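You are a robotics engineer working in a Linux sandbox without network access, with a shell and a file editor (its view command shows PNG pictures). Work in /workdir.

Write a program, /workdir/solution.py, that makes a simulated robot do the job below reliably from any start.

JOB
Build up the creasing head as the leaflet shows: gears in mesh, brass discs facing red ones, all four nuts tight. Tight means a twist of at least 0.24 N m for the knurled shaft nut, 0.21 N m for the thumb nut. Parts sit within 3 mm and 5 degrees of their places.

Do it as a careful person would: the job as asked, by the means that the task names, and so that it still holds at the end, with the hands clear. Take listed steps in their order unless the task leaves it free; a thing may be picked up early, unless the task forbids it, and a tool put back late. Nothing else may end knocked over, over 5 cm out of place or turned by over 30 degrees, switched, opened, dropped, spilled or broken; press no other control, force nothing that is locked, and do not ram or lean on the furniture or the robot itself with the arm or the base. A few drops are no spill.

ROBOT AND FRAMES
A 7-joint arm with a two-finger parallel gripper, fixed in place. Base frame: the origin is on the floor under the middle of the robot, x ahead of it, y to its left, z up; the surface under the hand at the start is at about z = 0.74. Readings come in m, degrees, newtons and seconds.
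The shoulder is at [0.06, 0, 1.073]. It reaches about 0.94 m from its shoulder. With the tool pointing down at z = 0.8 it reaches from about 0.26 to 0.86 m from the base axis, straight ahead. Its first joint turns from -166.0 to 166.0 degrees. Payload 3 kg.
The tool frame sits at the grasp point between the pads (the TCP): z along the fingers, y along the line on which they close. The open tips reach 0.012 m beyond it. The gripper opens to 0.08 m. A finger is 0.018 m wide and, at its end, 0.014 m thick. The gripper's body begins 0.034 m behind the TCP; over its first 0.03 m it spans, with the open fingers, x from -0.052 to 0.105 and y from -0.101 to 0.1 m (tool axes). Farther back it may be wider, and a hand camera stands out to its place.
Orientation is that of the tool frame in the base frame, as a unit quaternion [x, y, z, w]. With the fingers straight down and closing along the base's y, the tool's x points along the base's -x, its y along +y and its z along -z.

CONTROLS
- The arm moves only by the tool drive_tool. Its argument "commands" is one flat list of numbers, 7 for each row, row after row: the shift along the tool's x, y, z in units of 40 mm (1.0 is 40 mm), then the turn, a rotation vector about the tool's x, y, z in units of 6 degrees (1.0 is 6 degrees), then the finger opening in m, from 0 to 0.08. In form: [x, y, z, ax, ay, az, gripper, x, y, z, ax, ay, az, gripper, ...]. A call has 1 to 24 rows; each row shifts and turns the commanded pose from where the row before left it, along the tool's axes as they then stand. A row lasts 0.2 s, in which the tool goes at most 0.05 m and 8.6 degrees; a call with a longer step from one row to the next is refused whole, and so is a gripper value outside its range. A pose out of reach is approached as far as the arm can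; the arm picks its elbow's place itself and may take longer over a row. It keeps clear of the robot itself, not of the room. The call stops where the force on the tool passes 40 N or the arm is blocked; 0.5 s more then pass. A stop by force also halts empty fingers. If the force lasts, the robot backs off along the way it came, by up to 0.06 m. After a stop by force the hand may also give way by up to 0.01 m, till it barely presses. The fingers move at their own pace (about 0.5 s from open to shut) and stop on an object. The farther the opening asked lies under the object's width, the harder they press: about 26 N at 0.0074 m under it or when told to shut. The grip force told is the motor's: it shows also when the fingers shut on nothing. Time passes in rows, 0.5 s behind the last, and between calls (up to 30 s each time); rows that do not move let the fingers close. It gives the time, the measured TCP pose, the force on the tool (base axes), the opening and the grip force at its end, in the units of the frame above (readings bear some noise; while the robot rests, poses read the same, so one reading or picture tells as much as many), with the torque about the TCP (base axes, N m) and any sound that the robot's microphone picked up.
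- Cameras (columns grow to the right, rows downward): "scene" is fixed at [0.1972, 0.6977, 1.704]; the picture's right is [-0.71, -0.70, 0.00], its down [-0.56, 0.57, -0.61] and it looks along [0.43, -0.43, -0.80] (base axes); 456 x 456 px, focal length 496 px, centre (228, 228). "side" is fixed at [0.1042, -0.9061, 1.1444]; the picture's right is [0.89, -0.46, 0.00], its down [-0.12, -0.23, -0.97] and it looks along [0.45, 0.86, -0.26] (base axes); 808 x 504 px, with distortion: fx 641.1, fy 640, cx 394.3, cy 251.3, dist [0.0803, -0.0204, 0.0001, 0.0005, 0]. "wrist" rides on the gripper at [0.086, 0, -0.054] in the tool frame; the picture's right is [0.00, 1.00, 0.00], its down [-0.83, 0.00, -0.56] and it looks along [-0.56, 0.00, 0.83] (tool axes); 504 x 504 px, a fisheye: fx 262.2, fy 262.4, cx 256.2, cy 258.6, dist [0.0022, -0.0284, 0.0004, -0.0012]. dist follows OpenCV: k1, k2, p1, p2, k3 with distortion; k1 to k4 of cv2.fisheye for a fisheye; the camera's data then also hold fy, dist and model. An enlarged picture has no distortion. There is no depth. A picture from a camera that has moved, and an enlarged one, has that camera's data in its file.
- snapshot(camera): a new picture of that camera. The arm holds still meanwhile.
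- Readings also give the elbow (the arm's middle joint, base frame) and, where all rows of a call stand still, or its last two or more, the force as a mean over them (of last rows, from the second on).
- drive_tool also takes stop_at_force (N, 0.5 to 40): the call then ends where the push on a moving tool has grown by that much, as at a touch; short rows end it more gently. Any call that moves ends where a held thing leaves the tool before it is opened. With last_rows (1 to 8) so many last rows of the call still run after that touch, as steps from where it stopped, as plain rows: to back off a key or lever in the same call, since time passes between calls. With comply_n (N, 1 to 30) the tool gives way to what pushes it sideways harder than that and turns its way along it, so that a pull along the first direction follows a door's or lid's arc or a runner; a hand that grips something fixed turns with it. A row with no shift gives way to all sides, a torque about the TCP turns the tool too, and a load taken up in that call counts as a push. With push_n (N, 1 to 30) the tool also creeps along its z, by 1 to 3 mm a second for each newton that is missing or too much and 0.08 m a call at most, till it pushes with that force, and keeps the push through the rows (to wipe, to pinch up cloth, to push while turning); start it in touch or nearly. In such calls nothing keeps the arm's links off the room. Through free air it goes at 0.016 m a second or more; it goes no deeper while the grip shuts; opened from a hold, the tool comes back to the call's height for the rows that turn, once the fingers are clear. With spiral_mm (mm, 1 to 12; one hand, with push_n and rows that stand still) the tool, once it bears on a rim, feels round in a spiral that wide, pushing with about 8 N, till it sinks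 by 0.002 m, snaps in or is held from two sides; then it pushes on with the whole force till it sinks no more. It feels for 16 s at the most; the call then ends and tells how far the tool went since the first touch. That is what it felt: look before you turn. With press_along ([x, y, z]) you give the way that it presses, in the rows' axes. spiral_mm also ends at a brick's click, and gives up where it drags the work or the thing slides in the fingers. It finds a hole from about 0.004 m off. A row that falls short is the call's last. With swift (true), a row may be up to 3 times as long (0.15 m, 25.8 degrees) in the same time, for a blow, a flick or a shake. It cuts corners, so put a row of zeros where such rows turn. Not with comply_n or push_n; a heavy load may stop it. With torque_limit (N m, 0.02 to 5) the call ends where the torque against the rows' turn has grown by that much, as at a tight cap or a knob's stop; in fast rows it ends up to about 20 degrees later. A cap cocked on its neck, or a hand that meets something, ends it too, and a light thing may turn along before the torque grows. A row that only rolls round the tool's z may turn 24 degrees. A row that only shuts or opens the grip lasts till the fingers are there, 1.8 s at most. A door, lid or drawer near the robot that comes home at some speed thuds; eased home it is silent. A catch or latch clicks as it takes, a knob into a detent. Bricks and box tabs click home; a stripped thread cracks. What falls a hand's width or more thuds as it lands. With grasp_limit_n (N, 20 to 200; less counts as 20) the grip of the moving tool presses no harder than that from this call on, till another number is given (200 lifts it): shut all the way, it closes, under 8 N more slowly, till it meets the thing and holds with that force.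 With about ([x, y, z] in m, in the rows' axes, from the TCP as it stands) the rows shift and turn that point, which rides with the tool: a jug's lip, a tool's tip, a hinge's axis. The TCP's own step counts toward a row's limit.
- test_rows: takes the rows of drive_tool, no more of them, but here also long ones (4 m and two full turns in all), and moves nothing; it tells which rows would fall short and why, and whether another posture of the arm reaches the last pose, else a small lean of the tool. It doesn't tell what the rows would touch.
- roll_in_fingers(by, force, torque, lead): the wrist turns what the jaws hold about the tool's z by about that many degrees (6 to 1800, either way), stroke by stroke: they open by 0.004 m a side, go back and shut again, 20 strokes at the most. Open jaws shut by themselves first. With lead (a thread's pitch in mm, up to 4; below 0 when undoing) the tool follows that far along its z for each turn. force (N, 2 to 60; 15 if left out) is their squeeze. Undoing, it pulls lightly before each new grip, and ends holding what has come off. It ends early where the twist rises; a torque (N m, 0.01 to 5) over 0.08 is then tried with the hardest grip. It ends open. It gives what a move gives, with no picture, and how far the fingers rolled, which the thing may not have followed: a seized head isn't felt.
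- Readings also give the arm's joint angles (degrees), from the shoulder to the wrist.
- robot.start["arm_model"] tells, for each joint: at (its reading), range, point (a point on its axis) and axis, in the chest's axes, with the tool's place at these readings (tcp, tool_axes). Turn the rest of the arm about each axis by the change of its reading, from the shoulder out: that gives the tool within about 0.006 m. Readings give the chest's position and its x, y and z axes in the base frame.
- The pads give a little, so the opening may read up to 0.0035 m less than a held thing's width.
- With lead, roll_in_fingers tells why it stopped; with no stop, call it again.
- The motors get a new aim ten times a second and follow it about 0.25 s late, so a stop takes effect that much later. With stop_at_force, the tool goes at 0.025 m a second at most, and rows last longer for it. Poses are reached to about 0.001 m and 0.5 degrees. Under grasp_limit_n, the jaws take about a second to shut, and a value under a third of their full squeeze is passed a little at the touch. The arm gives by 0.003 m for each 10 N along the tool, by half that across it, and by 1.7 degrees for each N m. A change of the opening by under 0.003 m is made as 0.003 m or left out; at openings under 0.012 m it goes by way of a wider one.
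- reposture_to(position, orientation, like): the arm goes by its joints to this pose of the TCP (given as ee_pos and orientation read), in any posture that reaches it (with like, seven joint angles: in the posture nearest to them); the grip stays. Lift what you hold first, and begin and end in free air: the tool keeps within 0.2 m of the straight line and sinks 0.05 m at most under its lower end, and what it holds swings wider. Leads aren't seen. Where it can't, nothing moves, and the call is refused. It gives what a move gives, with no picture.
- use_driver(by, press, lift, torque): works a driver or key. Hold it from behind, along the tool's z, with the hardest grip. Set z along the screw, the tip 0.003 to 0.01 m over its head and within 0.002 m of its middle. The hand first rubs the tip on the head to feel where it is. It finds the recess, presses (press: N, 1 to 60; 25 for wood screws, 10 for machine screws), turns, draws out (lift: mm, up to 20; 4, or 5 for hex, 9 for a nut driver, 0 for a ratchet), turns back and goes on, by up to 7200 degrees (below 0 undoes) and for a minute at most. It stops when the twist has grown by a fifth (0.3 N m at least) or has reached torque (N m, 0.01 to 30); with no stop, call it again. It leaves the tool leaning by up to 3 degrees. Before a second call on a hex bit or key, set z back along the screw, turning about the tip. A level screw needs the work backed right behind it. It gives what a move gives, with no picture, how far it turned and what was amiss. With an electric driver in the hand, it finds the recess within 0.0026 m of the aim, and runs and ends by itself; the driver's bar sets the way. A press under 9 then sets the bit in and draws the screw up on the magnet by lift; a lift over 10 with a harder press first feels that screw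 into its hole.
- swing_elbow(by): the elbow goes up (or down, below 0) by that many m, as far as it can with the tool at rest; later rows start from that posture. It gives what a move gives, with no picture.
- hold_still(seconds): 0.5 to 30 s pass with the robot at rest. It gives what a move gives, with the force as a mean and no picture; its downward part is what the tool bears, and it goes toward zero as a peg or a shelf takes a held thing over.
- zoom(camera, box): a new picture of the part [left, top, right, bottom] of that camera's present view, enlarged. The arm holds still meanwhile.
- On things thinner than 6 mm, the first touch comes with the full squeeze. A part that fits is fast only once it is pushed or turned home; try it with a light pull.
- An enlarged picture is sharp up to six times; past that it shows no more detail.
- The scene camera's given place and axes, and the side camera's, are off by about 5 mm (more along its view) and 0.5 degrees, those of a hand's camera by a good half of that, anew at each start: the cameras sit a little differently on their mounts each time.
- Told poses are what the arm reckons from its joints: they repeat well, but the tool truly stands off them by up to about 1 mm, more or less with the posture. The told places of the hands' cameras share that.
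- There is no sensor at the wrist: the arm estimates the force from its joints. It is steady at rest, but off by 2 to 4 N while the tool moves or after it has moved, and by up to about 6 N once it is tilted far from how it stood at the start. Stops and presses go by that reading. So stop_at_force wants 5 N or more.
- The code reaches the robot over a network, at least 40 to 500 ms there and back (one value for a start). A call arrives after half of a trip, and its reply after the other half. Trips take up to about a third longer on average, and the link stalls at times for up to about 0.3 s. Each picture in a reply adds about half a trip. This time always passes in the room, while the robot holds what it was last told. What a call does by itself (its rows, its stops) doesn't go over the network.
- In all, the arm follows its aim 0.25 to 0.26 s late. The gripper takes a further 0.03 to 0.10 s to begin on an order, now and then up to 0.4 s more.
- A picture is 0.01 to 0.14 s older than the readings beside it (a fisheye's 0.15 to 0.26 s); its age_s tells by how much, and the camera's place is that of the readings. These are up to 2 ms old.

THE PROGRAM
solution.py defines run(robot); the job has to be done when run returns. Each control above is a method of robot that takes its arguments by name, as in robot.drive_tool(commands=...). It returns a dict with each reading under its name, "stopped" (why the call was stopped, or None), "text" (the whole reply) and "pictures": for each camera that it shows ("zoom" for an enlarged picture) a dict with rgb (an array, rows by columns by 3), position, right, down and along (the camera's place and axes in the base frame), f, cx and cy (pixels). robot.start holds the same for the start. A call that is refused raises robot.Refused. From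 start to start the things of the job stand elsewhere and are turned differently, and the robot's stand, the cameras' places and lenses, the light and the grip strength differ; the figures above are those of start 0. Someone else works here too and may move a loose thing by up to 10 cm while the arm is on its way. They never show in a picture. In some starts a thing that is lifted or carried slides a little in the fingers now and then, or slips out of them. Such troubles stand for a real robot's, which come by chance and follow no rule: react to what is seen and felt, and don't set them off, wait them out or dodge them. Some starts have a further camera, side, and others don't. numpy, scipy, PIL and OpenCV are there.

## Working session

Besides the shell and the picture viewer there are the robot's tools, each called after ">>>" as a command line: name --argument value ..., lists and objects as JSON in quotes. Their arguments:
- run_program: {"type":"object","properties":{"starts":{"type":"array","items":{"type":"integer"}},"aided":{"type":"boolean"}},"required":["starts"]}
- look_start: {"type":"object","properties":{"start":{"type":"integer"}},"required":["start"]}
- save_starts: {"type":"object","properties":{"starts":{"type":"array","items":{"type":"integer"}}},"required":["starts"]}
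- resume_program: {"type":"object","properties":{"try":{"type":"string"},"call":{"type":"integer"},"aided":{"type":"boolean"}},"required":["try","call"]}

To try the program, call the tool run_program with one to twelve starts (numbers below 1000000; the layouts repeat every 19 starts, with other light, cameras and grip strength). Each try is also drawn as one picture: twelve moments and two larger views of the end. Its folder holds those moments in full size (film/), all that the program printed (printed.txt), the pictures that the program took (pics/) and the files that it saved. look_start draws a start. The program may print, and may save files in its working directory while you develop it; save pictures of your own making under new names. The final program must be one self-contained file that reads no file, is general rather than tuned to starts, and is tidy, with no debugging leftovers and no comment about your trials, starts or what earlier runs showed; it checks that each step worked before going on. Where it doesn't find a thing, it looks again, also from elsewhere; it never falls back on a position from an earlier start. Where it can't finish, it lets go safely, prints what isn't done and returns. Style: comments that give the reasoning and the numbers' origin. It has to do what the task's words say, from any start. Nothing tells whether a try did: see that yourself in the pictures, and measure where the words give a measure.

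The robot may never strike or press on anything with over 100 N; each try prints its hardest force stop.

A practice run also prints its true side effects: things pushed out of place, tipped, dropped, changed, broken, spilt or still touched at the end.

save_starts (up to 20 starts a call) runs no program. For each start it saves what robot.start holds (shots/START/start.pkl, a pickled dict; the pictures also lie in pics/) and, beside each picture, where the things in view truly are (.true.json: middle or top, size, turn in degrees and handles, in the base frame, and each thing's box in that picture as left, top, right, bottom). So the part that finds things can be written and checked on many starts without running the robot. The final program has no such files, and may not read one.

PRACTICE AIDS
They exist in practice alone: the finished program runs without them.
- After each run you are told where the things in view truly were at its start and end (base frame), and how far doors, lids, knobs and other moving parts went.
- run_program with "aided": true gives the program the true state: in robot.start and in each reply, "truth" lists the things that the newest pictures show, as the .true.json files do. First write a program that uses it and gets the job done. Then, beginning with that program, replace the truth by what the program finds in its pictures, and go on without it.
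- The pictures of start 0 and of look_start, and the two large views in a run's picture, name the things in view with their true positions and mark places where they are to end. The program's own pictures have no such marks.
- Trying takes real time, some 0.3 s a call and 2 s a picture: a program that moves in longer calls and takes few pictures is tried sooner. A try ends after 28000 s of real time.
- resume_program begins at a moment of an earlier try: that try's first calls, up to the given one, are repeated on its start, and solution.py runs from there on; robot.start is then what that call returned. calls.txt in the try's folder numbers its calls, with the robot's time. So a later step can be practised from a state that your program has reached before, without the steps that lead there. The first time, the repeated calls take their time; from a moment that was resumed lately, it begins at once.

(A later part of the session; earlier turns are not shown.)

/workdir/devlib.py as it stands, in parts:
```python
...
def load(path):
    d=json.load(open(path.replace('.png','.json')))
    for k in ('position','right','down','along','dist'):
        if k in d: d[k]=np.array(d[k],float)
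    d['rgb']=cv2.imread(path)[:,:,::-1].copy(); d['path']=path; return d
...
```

```bash
cd /workdir; cat src/find0.py src/dev.py lib.py devlib.py t_base.py t_cal.py t_det.py t_feas.py; cat src/test1.py src/test3.py
```

```text
def floor_grid(x, y, z):
    gx, gy = np.meshgrid(x, y, indexing="ij")
    return np.stack([gx, gy, np.full_like(gx, z)], -1)

def blobs(mask, grid, least, most):
    count, _, stats, middles = cv2.connectedComponentsWithStats(mask.astype(np.uint8))
    step = grid[1, 0, 0] - grid[0, 0, 0]
    return [grid[0, 0] + np.array([m[1], m[0], 0]) * step for s, m in zip(stats[1:], middles[1:]) if least <= s[4] * step ** 2 <= most]

def spot_base(view, z):
    grid = floor_grid(np.arange(-0.3, 1.1, 0.002), np.arange(-1.0, 1.0, 0.002), z)
    rgb, seen = view.colours(grid)
    t = tint(rgb)
    reds = blobs(seen & (t[..., 0] > 0.5), grid, 1e-4, 9e-4)
    yellows = blobs(seen & (t[..., 1] < -0.55) & (t[..., 0] > 0.1) & (t[..., 0] < 0.5), grid, 1e-4, 9e-4)
    plate = floor_grid(np.linspace(-0.025, 0.04, 8), np.linspace(-0.1, 0.1, 25), 0).reshape(-1, 3)
    best = (0.35, None)
    for red in reds:
        for yellow in yellows:
            span = yellow - red
            if 0.04 < np.linalg.norm(span) < 0.06:
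                yaw = np.degrees(np.arctan2(-span[0], span[1]))
                middle = (red + yellow) / 2 + turn("z", yaw) @ [0.04, 0, 0]
                rgb, seen = view.colours(middle + plate @ turn("z", yaw).T)
                t = tint(rgb)
                share = np.mean(seen & (t[:, 0] < -0.12) & (t[:, 1] < -0.05))
                if share > best[0]:
                    best = (share, (middle, yaw))
    return best

class Trace:
    def __init__(s, robot):
        s._r = robot; s.start = robot.start; s.Refused = robot.Refused; s.n = 0; s.log = []; s.f = open('trace.txt', 'w'); s.t0=time.time()
        s.last = robot.start
    def __getattr__(s, name):
        def call(**kw):
            import pickle
            try:
                r = getattr(s._r, name)(**kw)
            except s.Refused as e:
                s.f.write(f'REFUSED {name} {e}\n'); s.f.flush(); raise
            s.n += 1
            if 'ee_pos' in r: s.last = r
            rec = {k: v for k, v in r.items() if k not in ('pictures',)}
            s.log.append((s.n, name, kw, rec, {k: s.last[k] for k in ('ee_pos', 'orientation', 'joint angles', 'gripper_width')}))
            a = {k: (v if k != 'commands' else len(v)//7) for k, v in kw.items()}
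            line = f'{s.n} [{time.time()-s.t0:.0f}] {name} {a}'
            if 'ee_pos' in r:
                line += ' ' + ' '.join(f'{r[k]}' for k in ('clock', 'ee_pos', 'orientation', 'contact_force', 'torque', 'gripper_width', 'grip_force', 'joint angles', 'stopped'))
                line += ' ' + str({k: v for k, v in r.items() if k not in ('clock', 'ee_pos', 'orientation', 'contact_force', 'torque', 'gripper_width', 'grip_force', 'joint angles', 'stopped', 'text', 'pictures', 'truth', 'elbow', 'chest position', 'chest axes', "joints allow a turn about the tool's z of")})
            elif name == 'test_rows': line += ' ' + r['text']
            s.f.write(line + '\n'); s.f.flush()
            return r
        return call
    def save(s):
        import pickle
        pickle.dump(s.log, open('trace.pkl', 'wb'))
from devlib import *; from mont import mont
import sys
for f in ('a_view','b_edges','c_body','d_things','e_bench','g_shapes'): exec(open(f'/workdir/src/{f}.py').read())
cal=pickle.load(open('/workdir/cal.pkl','rb'))
MP=np.array([0.0862,0,-0.0541]); MA=Rotation.from_matrix([[0,1,0],[-0.8268,0,-0.5626],[-0.5626,0,0.8268]]).as_matrix()
def tool(v):
    axes=v.told_axes.T@MA; return v.told_eye-axes@MP,axes
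def show(v,kind,s,sc=1):
    o=[(s.place+e[0]@s.axes.T,) for e in outline_of(kind,(v.eye-s.place)@s.axes)]
    return draw(v,o,None,sc)
import glob,json,pickle,os
import numpy as np, cv2
np.set_printoptions(precision=4,suppress=True,linewidth=220)
def load(path):
    d=json.load(open(path.replace('.png','.json')))
    for k in ('position','right','down','along','dist'):
        if k in d: d[k]=np.array(d[k],float)
    d['rgb']=cv2.imread(path)[:,:,::-1].copy(); d['path']=path; return d
def pics(run,kind=''): return [load(p) for p in sorted(glob.glob(f'{run}/pics/*{kind}.png')) if '000_' not in os.path.basename(p)]
def draw(view,outline,hits=None,s=2,box=None):
    im=cv2.resize(np.ascontiguousarray(view.rgb[:,:,::-1]).astype(np.uint8),None,fx=s,fy=s,interpolation=cv2.INTER_CUBIC)
    u=view.project(np.concatenate([e[0] for e in outline]))
    for k,p in enumerate(u):
        if abs(p).max()<3000: cv2.circle(im,tuple(int(round(x)) for x in ((p+.5)*s-.5)*16),16,(0,255,0) if hits is None or hits[k] else (255,0,255),-1,cv2.LINE_AA,4)
    return im if box is None else im[box[1]*s:box[3]*s,box[0]*s:box[2]*s]
from devlib import *; from mont import mont
for f in ('a_view','b_edges','find0'): exec(open(f'src/{f}.py').read())
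import sys
names='lx0 lx1 ly0 ly1 post rpost zsh shaft rshaft rwash zwash ztip rtip zstud rstud px py pz'.split()
D0=np.array([-46,-33.8,6.9,43.1,92,8.8,144,25,8,14,3,159,3.5,171,2.8,50,115,-2.5])*MM
def outline(D,B,yaw,eye):
    lx0,lx1,ly0,ly1,post,rpost,zsh,shaft,rshaft,rwash,zwash,ztip,rtip,zstud,rstud,px,py,pz=D
    R=turn('z',yaw); W=lambda *p:B+R@np.array(p); o=[]
    for s in (-1,1):
        o+=[segment(W(lx0,s*ly0,0),W(lx0,s*ly1,0),-R[:,0],LESS_RED,12),segment(W(lx1,s*ly0,0),W(lx1,s*ly1,0),R[:,0],LESS_RED,12),
            segment(W(lx0,s*ly0,0),W(lx1,s*ly0,0),-s*R[:,1],LESS_RED,6),segment(W(lx0,s*ly1,0),W(lx1,s*ly1,0),s*R[:,1],LESS_RED,6)]
        o+=flanks(W(0,s*post,0),rpost,0.01,zsh,eye,BRIGHTER,16)+flanks(W(0,s*shaft,0),rshaft,0.0,0.115,eye,None,10)
        a=np.linspace(0,2*np.pi,20,endpoint=False)
        o+=[arc(W(0,s*shaft,zwash),rwash,a,-BRIGHTER),arc(W(0,s*shaft,ztip),rtip,a),arc(W(0,s*post,zstud),rstud,a),arc(W(0,s*post,zsh),rpost,a)]
        o+=[segment(W(s*px,-py,pz),W(s*px,py,pz),s*R[:,0],-LESS_RED,20),segment(W(-px,s*py,pz),W(px,s*py,pz),s*R[:,1],-LESS_RED,10)]
    return o
if __name__=='__main__':
  for n in map(int,sys.argv[1:]):
    P=pics(f'surv/{n}'); V=[View(p) for p in P]
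    _,(B,yaw)=spot_base(V[4],0.755)
    def m1(q):
        for v in V: v.set_mount(q[:6])
        return [(v,outline(D0,q[6:9],q[9],v.eye)) for v in V]
    q,h=fit_outlines(m1,[0]*6+[*B,yaw],[.003]*3+[.005]*3+[.005,.005,.002,1],[10,8,6,4,3,2,2])
    print(n,'mount',q[:3]*1000,np.degrees(q[3:6]),'B',q[6:],np.array([x.mean() for x in h]).round(2))
    def m2(r):
        for k,v in enumerate(V): v.set_mount(q[:6]+r[18+6*k:24+6*k])
        return [(v,outline(r[:18],q[6:9],q[9],v.eye)) for v in V]
    sp=np.array([.002]*18+[.0004,.0004,.0004,.001,.001,.001]*len(V))
    r,h=fit_outlines(m2,list(D0)+[0]*6*len(V),sp,[4,3,2,2,1.5])
    print('  ',' '.join(f'{a}={b*1000:.1f}' for a,b in zip(names,r)))
    mont([draw(v,o,hh) for (v,o),hh in zip(m2(r),h)],'v/a.png',3,0.66)
    def m3(r):
        for k,v in enumerate(V): v.set_mount(q[:6]+r[6*k:6+6*k])
        return [(v,outline(D0,q[6:9],q[9],v.eye)) for v in V]
    if n in (0,4):
      for v in V:
        v.set_mount(q[:6]); r,h=fit_outlines(lambda b:[(v,outline(D0,b[:3],b[3],v.eye))],q[6:],[.002]*3+[.5],[3,2,1.5])
        print('      ',(r[:3]-q[6:9])*1000,r[3]-q[9])
# calibrate each survey run, cache mount and base
from t_base import *
D0=np.array([-46.15,-33.85,6.85,43.2,92,8.7,143.5,25,8,14,2.8,158.7,3.5,170.7,2.8,50.1,115.1,-2.8])*MM
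out={}
for n in range(19):
    P=pics(f'surv/{n}'); V=[View(p) for p in P]
    _,(B,yaw)=spot_base(V[4],0.755)
    def m1(q):
        for v in V: v.set_mount(q[:6])
        return [(v,outline(D0,q[6:9],q[9],v.eye)) for v in V]
    q,h=fit_outlines(m1,[0]*6+[*B,yaw],[.003]*3+[.005]*3+[.005,.005,.002,1],[10,8,6,4,3,2,2])
    out[n]=q; print(n,q[:3]*1000,np.degrees(q[3:6]),q[6:])
pickle.dump(out,open('cal.pkl','wb'))
from devlib import *; from mont import mont
for f in ('a_view','b_edges','c_body','d_things'): exec(open(f'src/{f}.py').read())
import sys
from t_col import truth
cal=pickle.load(open('cal.pkl','rb'))
MP=np.array([0.0862,0,-0.0541]); MA=Rotation.from_matrix([[0,1,0],[-0.8268,0,-0.5626],[-0.5626,0,0.8268]]).as_matrix()
NM={'drive gear':GEAR,'short blue spacer':BLUE,'long yellow spacer':YELLOW,'medium green spacer':GREEN,'brass creasing disc':BRASS,'red grooved disc':RED,'knurled shaft nut':SHAFT_NUT,'bridge bar':BAR}
def plan(v,base,w=0.08,top=0.02):
    axes=v.told_axes.T@MA; place=v.told_eye-axes@MP
    mid=v.eye+v.axes[2]*[1,1,0]*0.2; mid[2]=base.origin[2]
    return Plan(v,mid,0.45,lambda P: base.hides(v.eye,P,top)|hand_hides(v.eye,P,place,axes,w))
if __name__=='__main__':
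  ims=[]; OUT={}
  for n in map(int,sys.argv[1:]):
    q=cal[n]; base=Base([*q[6:8],q[8]-PLATE_TOP],q[9]); T=truth(n); t0=time.time(); parts=[]; plans=[]
    for k,p in enumerate(pics(f'surv/{n}','wrist')):
        v=View(p,q[:6]); P=plan(v,base); plans.append(P); parts+=P.rings()+P.bars()
    parts=distinct(parts); t1=time.time(); leaf=find_leaflet(plans[:3],base); sc=time.time()-t1; OUT[n]=([(p.kind.name,p.place,p.doubt,p.yaw) for p in parts],(leaf.origin,leaf.yaw))
    err=[]; miss=[]
    for t in T:
        d=min([np.hypot(*(p.place-t['centre'])[:2]) for p in parts if p.kind is NM[t['name']]]+[1]); err.append(d)
        if d>0.008: miss.append((t['name'],round(d,3)))
    cnt={k.name:[round(p.doubt*1000,1) for p in parts if p.kind is k] for k in RINGS+(BAR,)}
    odd={k:[float(x) for x in v] for k,v in cnt.items() if len(v)!=(3 if 'disc' in k else 1 if 'bar' in k else 2)}
    print(n,f'{time.time()-t0:.1f}s err mean {np.mean(err)*1000:.1f} max {max(err)*1000:.1f} doubt {max(p.doubt for p in parts)*1000:.1f}',miss,odd,f'leaf {sc:.2f}',base.local(leaf.origin)[:2].round(3),round(leaf.yaw-base.yaw))
  if len(OUT)==19: pickle.dump(OUT,open('parts.pkl','wb'))
from lib import *
PP=pickle.load(open('parts.pkl','rb')); K={k.name:k for k in RINGS+(BAR,)}
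def bench(n):
    q=cal[n]; base=Base([*q[6:8],0.74],q[9]); b=Bench(base,np.array([.06,0,1.073])); b.leaflet=Frame([*PP[n][1][0][:2],0.74],PP[n][1][1])
    b.parts=[Part(K[nm],np.array([*p[:2],0.74]),d,y) for nm,p,d,y in PP[n][0]]
    b.parts=[p for p in b.parts if not b.under_leaflet(p.place)]
    return b
def txt(b,g,r): return 'NONE' if g is None else f'{g.yaw-b.base.yaw:.0f},{g.tilt}{"L" if g.lift else ""}{"A" if g.aside else ""},{r*1000:.0f}'
if __name__=='__main__':
  for n in map(int,sys.argv[1:]):
    b=bench(n); out=[]; t0=time.time(); c=0
    for p in b.parts:
        res=[]
        for top in (WASHER_TOP,0.148):
            b.stack={-1:top,1:top}; b.bridged=top>0.1 and p.kind is THUMB_NUT
            res.append(b.grasp(p))
        if any(g is None or g.lift or r<0.001 for g,r in res):
            out.append(f"{p.kind.name.split()[-2]}{(b.base.local(p.place)[:2]*1000).round().astype(int).tolist()} "+'/'.join(txt(b,*x) for x in res))
        c+=res[1][0] is None or not res[1][0].plain
    print(n,f'{time.time()-t0:.0f}s staged',c,'; '.join(out),flush=True)
def run(robot):
    import pickle
    st=pickle.load(open('/workdir/shots/0/start.pkl','rb'))
    robot=Trace(robot)
    a=Arm.__new__(Arm); a.robot=robot; a.opening=0.08; a.state=st; a.wrist=st['pictures']['wrist']
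    v=View(a.wrist); a.cam_place = a.axes.T @ (v.eye - a.place); a.cam_axes = v.axes @ a.axes
    a.state=robot.start; a.aim=(a.place,a.axes)
    B=np.array([0.6606,0.0499,0.0])
    def inhand(): time.sleep(.3); a.zoom([a.place+d for d in ([.04,0,0],[-.04,0,0],[0,.04,0],[0,-.04,0])])
    def pick(xy,yaw,z=0.7535,tilt=0):
        a.move([*xy,0.98],facing(yaw,tilt),0.08); a.move([*xy,0.80],step=0.03); a.move([*xy,z],step=0.025,stop_at_force=10)
        a.move(a.aim[0],opening=0.0); print('held',a.state['gripper_width'],a.state['grip_force'],a.state['ee_pos'],a.state['contact_force'])
        a.move([*xy,0.98]); inhand()
    def look():
        a.move(B+[-0.03,0,0.98],facing(0)); time.sleep(.3)
        a.zoom([B+[0,s*0.07,0.76] for s in (-1,1)]+[B+[s*0.05,0,0.76] for s in (-1,1)])
    def drop(y,yaw):
        p=B+[0,y,0]
        a.move(p+[0,0,0.98],facing(yaw)); a.move(p+[0,0,0.935])
        a.move(p+[0,0,0.886],stop_at_force=8); print('down',a.state['ee_pos'],a.state['contact_force'],a.state['stopped'])
        a.move(a.aim[0],opening=0.08); print(a.state['text'][-200:])
        a.move(p+[0,0,0.98]); look()
    def nut():
        return [(t['centre'][2],t['yaw'],t['tilt']) for t in a.state.get('truth',[]) if 'knurled' in t['name']]
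    def roll(deg,opening,**kw):
        n=int(np.ceil(abs(deg)/24))
        a.state=robot.drive_tool(commands=[0,0,0,0,0,deg/n/6,opening]*n,**kw)
        a.aim=(a.aim[0],a.axes if a.state['stopped'] else a.aim[1]@turn('z',deg))
    a.move(a.aim[0],opening=0.05); a.move(a.aim[0]+[0,0,0.09])
    pick((0.4715,0.045),-4,0.7535); a.snap()
    a.move(B+[0,0,0.98],facing(90)); a.move(B+[0,0,0.945]); time.sleep(.3); a.snap(); inhand()
    a.zoom([B+[0,-0.092+s*0.02,0.932] for s in (-1,1)]+[B+[s*0.02,-0.092,0.932] for s in (-1,1)])
    a.move(B+[0,0,0.905],step=0.002,stop_at_force=7); print(a.state['text']); a.snap()
    a.move(a.aim[0],opening=0.05); a.move(B+[0,0,0.98])
    pick((0.6565,-0.4575),-35,0.7535)
    p=B+[0,-0.092,0]
    a.move(p+[0,0,0.98],facing(90)); a.move(p+[0,0,0.945]); inhand(); a.move(p+[0,0,0.925],step=0.001,stop_at_force=6); print(a.state['text']); inhand()
    robot.save()

def run(robot):
    robot=Trace(robot); a=Arm(robot)
    B=np.array([0.6606,0.0499,0.0]); sh=a.shoulder
    def pose_for(stud,link,local,yaw,tilt,z):
        p=stud+[0.13,0,0]; p[2]=z
        for _ in range(10):
            o,R=posture(sh,p,facing(yaw,tilt))[link]; q=o+R@np.array(local); p[:2]+=(stud-q)[:2]
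        return p
    for side,link,local in [(1,0,(0,0,-0.065)),(1,0,(0,0,-0.045)),(1,0,(0,0,-0.02)),(-1,0,(0,0,0.03)),(-1,0,(0,0,0.06)),(-1,0,(0,0,0.09)),(-1,0,(0,0,0.115)),(-1,1,(-0.04,0,0.085)),(1,0,(0.04,0,-0.02)),(1,0,(-0.03,0,-0.02))]:
        stud=B+[0,side*0.092,0.926]; yaw,tilt=170,16
        p=pose_for(stud,link,local,yaw,tilt,0.80)
        a.move(np.array([*a.place[:2],0.97])); a.move(np.array([*p[:2],0.97]),yaw,tilt,0.03); a.move(np.array([*p[:2],0.83]),step=0.03,stop_at_force=10)
        ok=a.move(np.array([*p[:2],0.765]),step=0.0015,stop_at_force=6)
        q=np.array(a.reading['joint angles']); m=robot.start['arm_model']; R=np.eye(3); t=np.zeros(3); P=[];A=[]
        for k in range(7):
            pt=R@np.array(m['point'][k])+t; ax=R@np.array(m['axis'][k]); P.append(pt+[0,0,1.073]); A.append(ax)
            Q=Rotation.from_rotvec(unit(ax)*(q[k]-m['at'][k]),degrees=True).as_matrix(); R=Q@R; t=Q@(t-pt)+pt
        L=posture(sh,a.place,a.axes); pin=unit(A[5]); out=np.cross(a.axes[:,2],pin); W=np.stack([out,np.cross(pin,out),pin],1); F=np.stack([A[4],np.cross(pin,A[4]),pin],1)
        print(local,'free' if ok else 'HIT',a.place.round(4),a.force,'wrist err',((P[4]-L[0][0])*1000).round(0),'stud in W',((stud-P[4])@W*1000).round(0),'in F',((stud-P[4])@F*1000).round(0),'gaps',np.round([gap(WRIST,P[4],W,stud[None])*1000,gap(FOREARM,P[4],F,stud[None])*1000]))
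    a.move(np.array([*a.place[:2],0.97]))
    robot.save()
```

View /workdir/start0/pics/000_scene.png

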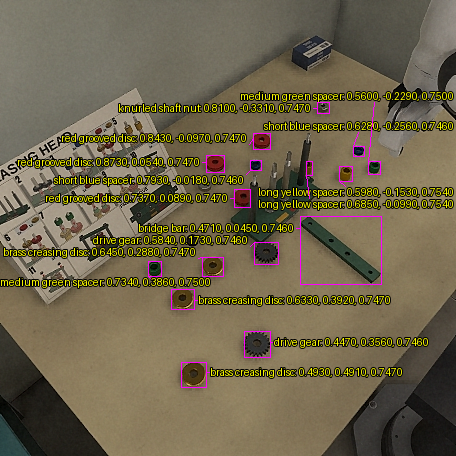

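View /workdir/start0/pics/000_wrist.png

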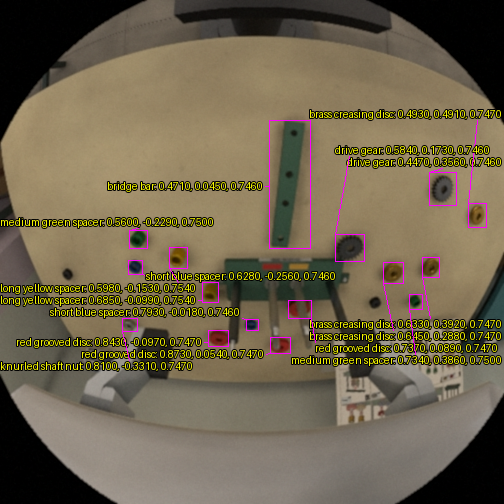

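```bash
cd /workdir; ls -la surv/ | head -5; ls surv/0/ surv/0/pics; cat surv/0/calls.txt | cut -c1-160; ls runs; ls v | head -50; cat mont.py; python3 -c "
import pickle
c=pickle.load(open('cal.pkl','rb'))
import numpy as np
for n,q in c.items(): print(n,q[6:8].round(3),round(q[9]),round(q[9]-np.degrees(np.arctan2(q[7],q[6]-.06))),end=' | ')
"; python3 -c "
import json
print(sorted({t['name'] for n in range(19) for f in ('scene',) for t in (lambda d: d if isinstance(d,list) else d.get('things',d))(json.load(open(f'shots/{n}/pics/000_{f}.true.json')))}))"
```

```text
total 8
drwxr-xr-x 2 agent agent 4096 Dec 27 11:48 .
drwxr-xr-x 9 agent agent 4096 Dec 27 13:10 ..
lrwxrwxrwx 1 agent agent   18 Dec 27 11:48 0 -> ../runs/005_start0
lrwxrwxrwx 1 agent agent   18 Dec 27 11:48 1 -> ../runs/005_start1
surv/0/:
calls.txt
film
film.png
pics
printed.txt
solution.py
trace.pkl
trace.txt

surv/0/pics:
000_scene.json
000_scene.png
000_side.json
000_side.png
000_wrist.json
000_wrist.png
002_wrist.json
002_wrist.png
005_wrist.json
005_wrist.png
007_wrist.json
007_wrist.png
010_wrist.json
010_wrist.png
012_wrist.json
012_wrist.png
013_zoom.json
013_zoom.png
016_wrist.json
016_wrist.png
018_wrist.json
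018_wrist.png
019_zoom.json
019_zoom.png
1 2.7 s drive_tool
2 3.2 s snapshot
3 6.1 s drive_tool
4 6.6 s snapshot
5 8.7 s drive_tool
6 9.2 s snapshot
7 12.9 s drive_tool
8 13.6 s snapshot
9 16.6 s drive_tool
10 17.2 s snapshot
11 17.6 s zoom
12 20.6 s drive_tool
13 21.2 s snapshot
14 24.3 s drive_tool
15 24.9 s snapshot
16 25.2 s zoom
002_start9
003_start0
004_start0
005_start0
005_start1
005_start2
005_start3
005_start4
005_start5
006_start10
006_start11
006_start12
006_start13
006_start14
006_start15
006_start16
006_start17
006_start6
006_start7
006_start8
006_start9
007_start18
008_start0
009_start0
010_start0
011_start0
012_start0
013_start0
014_start0
015_start0
016_start0
017_start0
a.png
b.png
g0.png
g1.png
g2.png
import cv2, numpy as np, sys
def mont(files, out, cols=3, scale=1.0, labels=None):
    ims=[cv2.imread(f) if isinstance(f,str) else f for f in files]
    ims=[cv2.resize(i,None,fx=scale,fy=scale,interpolation=cv2.INTER_CUBIC if scale>1 else cv2.INTER_AREA) for i in ims]
    h=max(i.shape[0] for i in ims); w=max(i.shape[1] for i in ims)
    rows=(len(ims)+cols-1)//cols
    o=np.zeros((rows*h,cols*w,3),np.uint8)
    for k,i in enumerate(ims):
        r,c=divmod(k,cols); o[r*h:r*h+i.shape[0],c*w:c*w+i.shape[1]]=i
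        if labels: cv2.putText(o,str(labels[k]),(c*w+3,r*h+16),0,0.5,(0,255,255),1)
    cv2.imwrite(out,o)
if __name__=='__main__':
    mont(sys.argv[4:],sys.argv[1],int(sys.argv[2]),float(sys.argv[3]),[f.split('/')[-1][:-4] for f in sys.argv[4:]])
0 [0.661 0.049] 0 -5 | 1 [ 0.71 -0.  ] 0 0 | 2 [ 0.66  -0.199] 0 18 | 3 [0.66  0.149] 0 -14 | 4 [0.661 0.05 ] 0 -5 | 5 [0.711 0.099] 0 -9 | 6 [0.71 0.  ] 0 0 | 7 [0.66 0.05] 0 -5 | 8 [0.661 0.151] 0 -14 | 9 [0.71 0.1 ] 0 -9 | 10 [ 0.71 -0.1 ] 0 9 | 11 [ 0.66  -0.051] 0 5 | 12 [0.66 0.15] 0 -14 | 13 [0.661 0.149] 0 -14 | 14 [0.66  0.151] 0 -14 | 15 [0.659 0.05 ] 0 -5 | 16 [0.659 0.15 ] 0 -14 | 17 [ 0.66  -0.151] 0 14 | 18 [ 0.431 -0.573] -45 12 | ['brass creasing disc', 'bridge bar', 'drive gear', 'knurled shaft nut', 'long yellow spacer', 'medium green spacer', 'red grooved disc', 'short blue spacer']
```

```bash
cd /workdir; sed -n '/^def run/,$p' surv/0/solution.py; ls runs/002_start9/pics runs/003_start0/pics runs/004_start0/pics pics | head -60; cat runs/012_start0/printed.txt | head -30
```

```text
def run(robot):
    robot=Trace(robot); a=Arm(robot)
    s,(B,yaw)=max((spot_base(View(p),0.755) for k,p in robot.start['pictures'].items() if k!='side'),key=lambda x:x[0])
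    B[2]=0; R=turn('z',yaw); W=lambda x,y,z: B+R@[x,y,z]
    print(B,yaw)
    side=1 if (R.T@(a.place-B))[1]>0 else -1
    for x,y,z in ((-0.14,0.26*side,1.08),(-0.14,0,1.08),(-0.14,-0.26*side,1.08)):
        a.move(W(x,y,z),facing(yaw)); time.sleep(0.3); a.snap()
    for dy in (-85,0,90,180):
        a.move(W(0,0,1.0),facing(yaw+dy)); time.sleep(0.4); a.snap()
        if dy in (0,180): a.zoom([W(0,-0.11,0.755),W(0,0.11,0.755)],10)
    robot.save()
pics:

runs/002_start9/pics:
000_scene.json
000_scene.png
000_side.json
000_side.png
000_wrist.json
000_wrist.png
001_zoom.json
001_zoom.png
002_zoom.json
002_zoom.png
003_zoom.json
003_zoom.png
004_zoom.json
004_zoom.png
005_zoom.json
005_zoom.png
006_zoom.json
006_zoom.png
007_zoom.json
007_zoom.png
008_zoom.json
008_zoom.png

runs/003_start0/pics:
000_scene.json
000_scene.png
000_side.json
000_side.png
000_wrist.json
000_wrist.png
003_wrist.json
003_wrist.png
005_wrist.json
005_wrist.png
006_zoom.json
006_zoom.png
009_wrist.json
009_wrist.png
010_zoom.json
010_zoom.png
012_wrist.json
012_wrist.png
013_zoom.json
013_zoom.png
014_zoom.json
014_zoom.png
015_zoom.json
015_zoom.png
016_zoom.json
016_zoom.png

runs/004_start0/pics:
000_scene.json
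000_scene.png
000_side.json
000_side.png
000_wrist.json
0 94.1 [0.44, 0.44, 0.4] 0.0334 [(0.881, 117.0, 0)] None []
1 91.9 [0.44, 0.4, 0.45] 0.0334 [(0.881, 115.0, 0)] None []
2 90.2 [0.4, 0.38, 0.39] 0.0334 [(0.881, 115.0, 0)] None []
3 88.1 [0.39, 0.39, 0.39] 0.0336 [(0.881, 115.0, 0)] None []
4 86.1 [0.32, 0.32, 0.29] 0.0336 [(0.881, 115.0, 0)] None []
5 83.8 [0.28, 0.29, 0.29] 0.0336 [(0.881, 115.0, 0)] None []
6 81.8 [0.3, 0.27, 0.28] 0.0336 [(0.881, 115.0, 0)] None []
7 79.9 [0.24, 0.23, 0.23] 0.0334 [(0.881, 115.0, 0)] None []
8 77.7 [0.17, 0.17, 0.17] 0.0334 [(0.881, 115.0, 0)] None []
9 75.6 [0.24, 0.23, 0.24] 0.0333 [(0.881, 115.0, 0)] None []
10 73.5 [0.23, 0.2, 0.2] 0.033 [(0.881, 115.0, 0)] None []
11 71.7 [0.23, 0.22, 0.22] 0.0328 [(0.881, 115.0, 0)] None []
12 70.0 [0.46, 0.44, 0.41] 0.0326 [(0.881, 114.0, 0)] None []
13 68.2 [0.49, 0.51, 0.48] 0.0326 [(0.881, 113.0, 0)] None []
14 66.3 [0.6, 0.55, 0.58] 0.0328 [(0.881, 113.0, 0)] None []
15 64.4 [0.56, 0.51, 0.54] 0.033 [(0.881, 113.0, 0)] None []
16 62.2 [0.42, 0.38, 0.4] 0.0333 [(0.881, 113.0, 0)] None []
17 60.3 [0.32, 0.28, 0.27] 0.0334 [(0.881, 113.0, 0)] None []
18 58.2 [0.33, 0.32, 0.27] 0.0334 [(0.881, 113.0, 0)] None []
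19 56.3 [0.32, 0.32, 0.32] 0.0336 [(0.881, 113.0, 0)] None []
20 50.9 [0.25, 0.24, 0.2] 0.0336 [(0.881, 113.0, 0)] None []
21 45.4 [0.08, 0.06, 0.06] 0.0334 [(0.881, 113.0, 0)] None []
22 40.7 [0.05, 0.06, 0.06] 0.033 [(0.881, 113.0, 0)] None []
23 36.2 [0.41, 0.4, 0.38] 0.0328 [(0.881, 113.0, 0)] None []
24 30.9 [0.28, 0.28, 0.28] 0.0334 [(0.881, 113.0, 0)] None []
25 25.7 [0.25, 0.21, 0.2] 0.0338 [(0.881, 113.0, 0)] None []
26 20.8 [0.2, 0.17, 0.14] 0.0338 [(0.881, 113.0, 0)] None []
27 17.2 [0.96, 0.79, 0.89] 0.0334 [(0.881, 113.0, 0)] None []
28 13.9 [1.83, 1.89, 1.72] 0.0331 [(0.881, 113.0, 0)] None []
29 10.5 [2.56, 2.61, 2.44] 0.0326 [(0.881, 113.0, 0)] None []
```

```bash
cd /workdir; python3 mont.py v/a.png 4 0.75 runs/002_start9/pics/00[1-8]_zoom.png; python3 -c "
import cv2; print(cv2.imread('/workdir/v/a.png').shape)"
```

```text
(756, 1512, 3)
```

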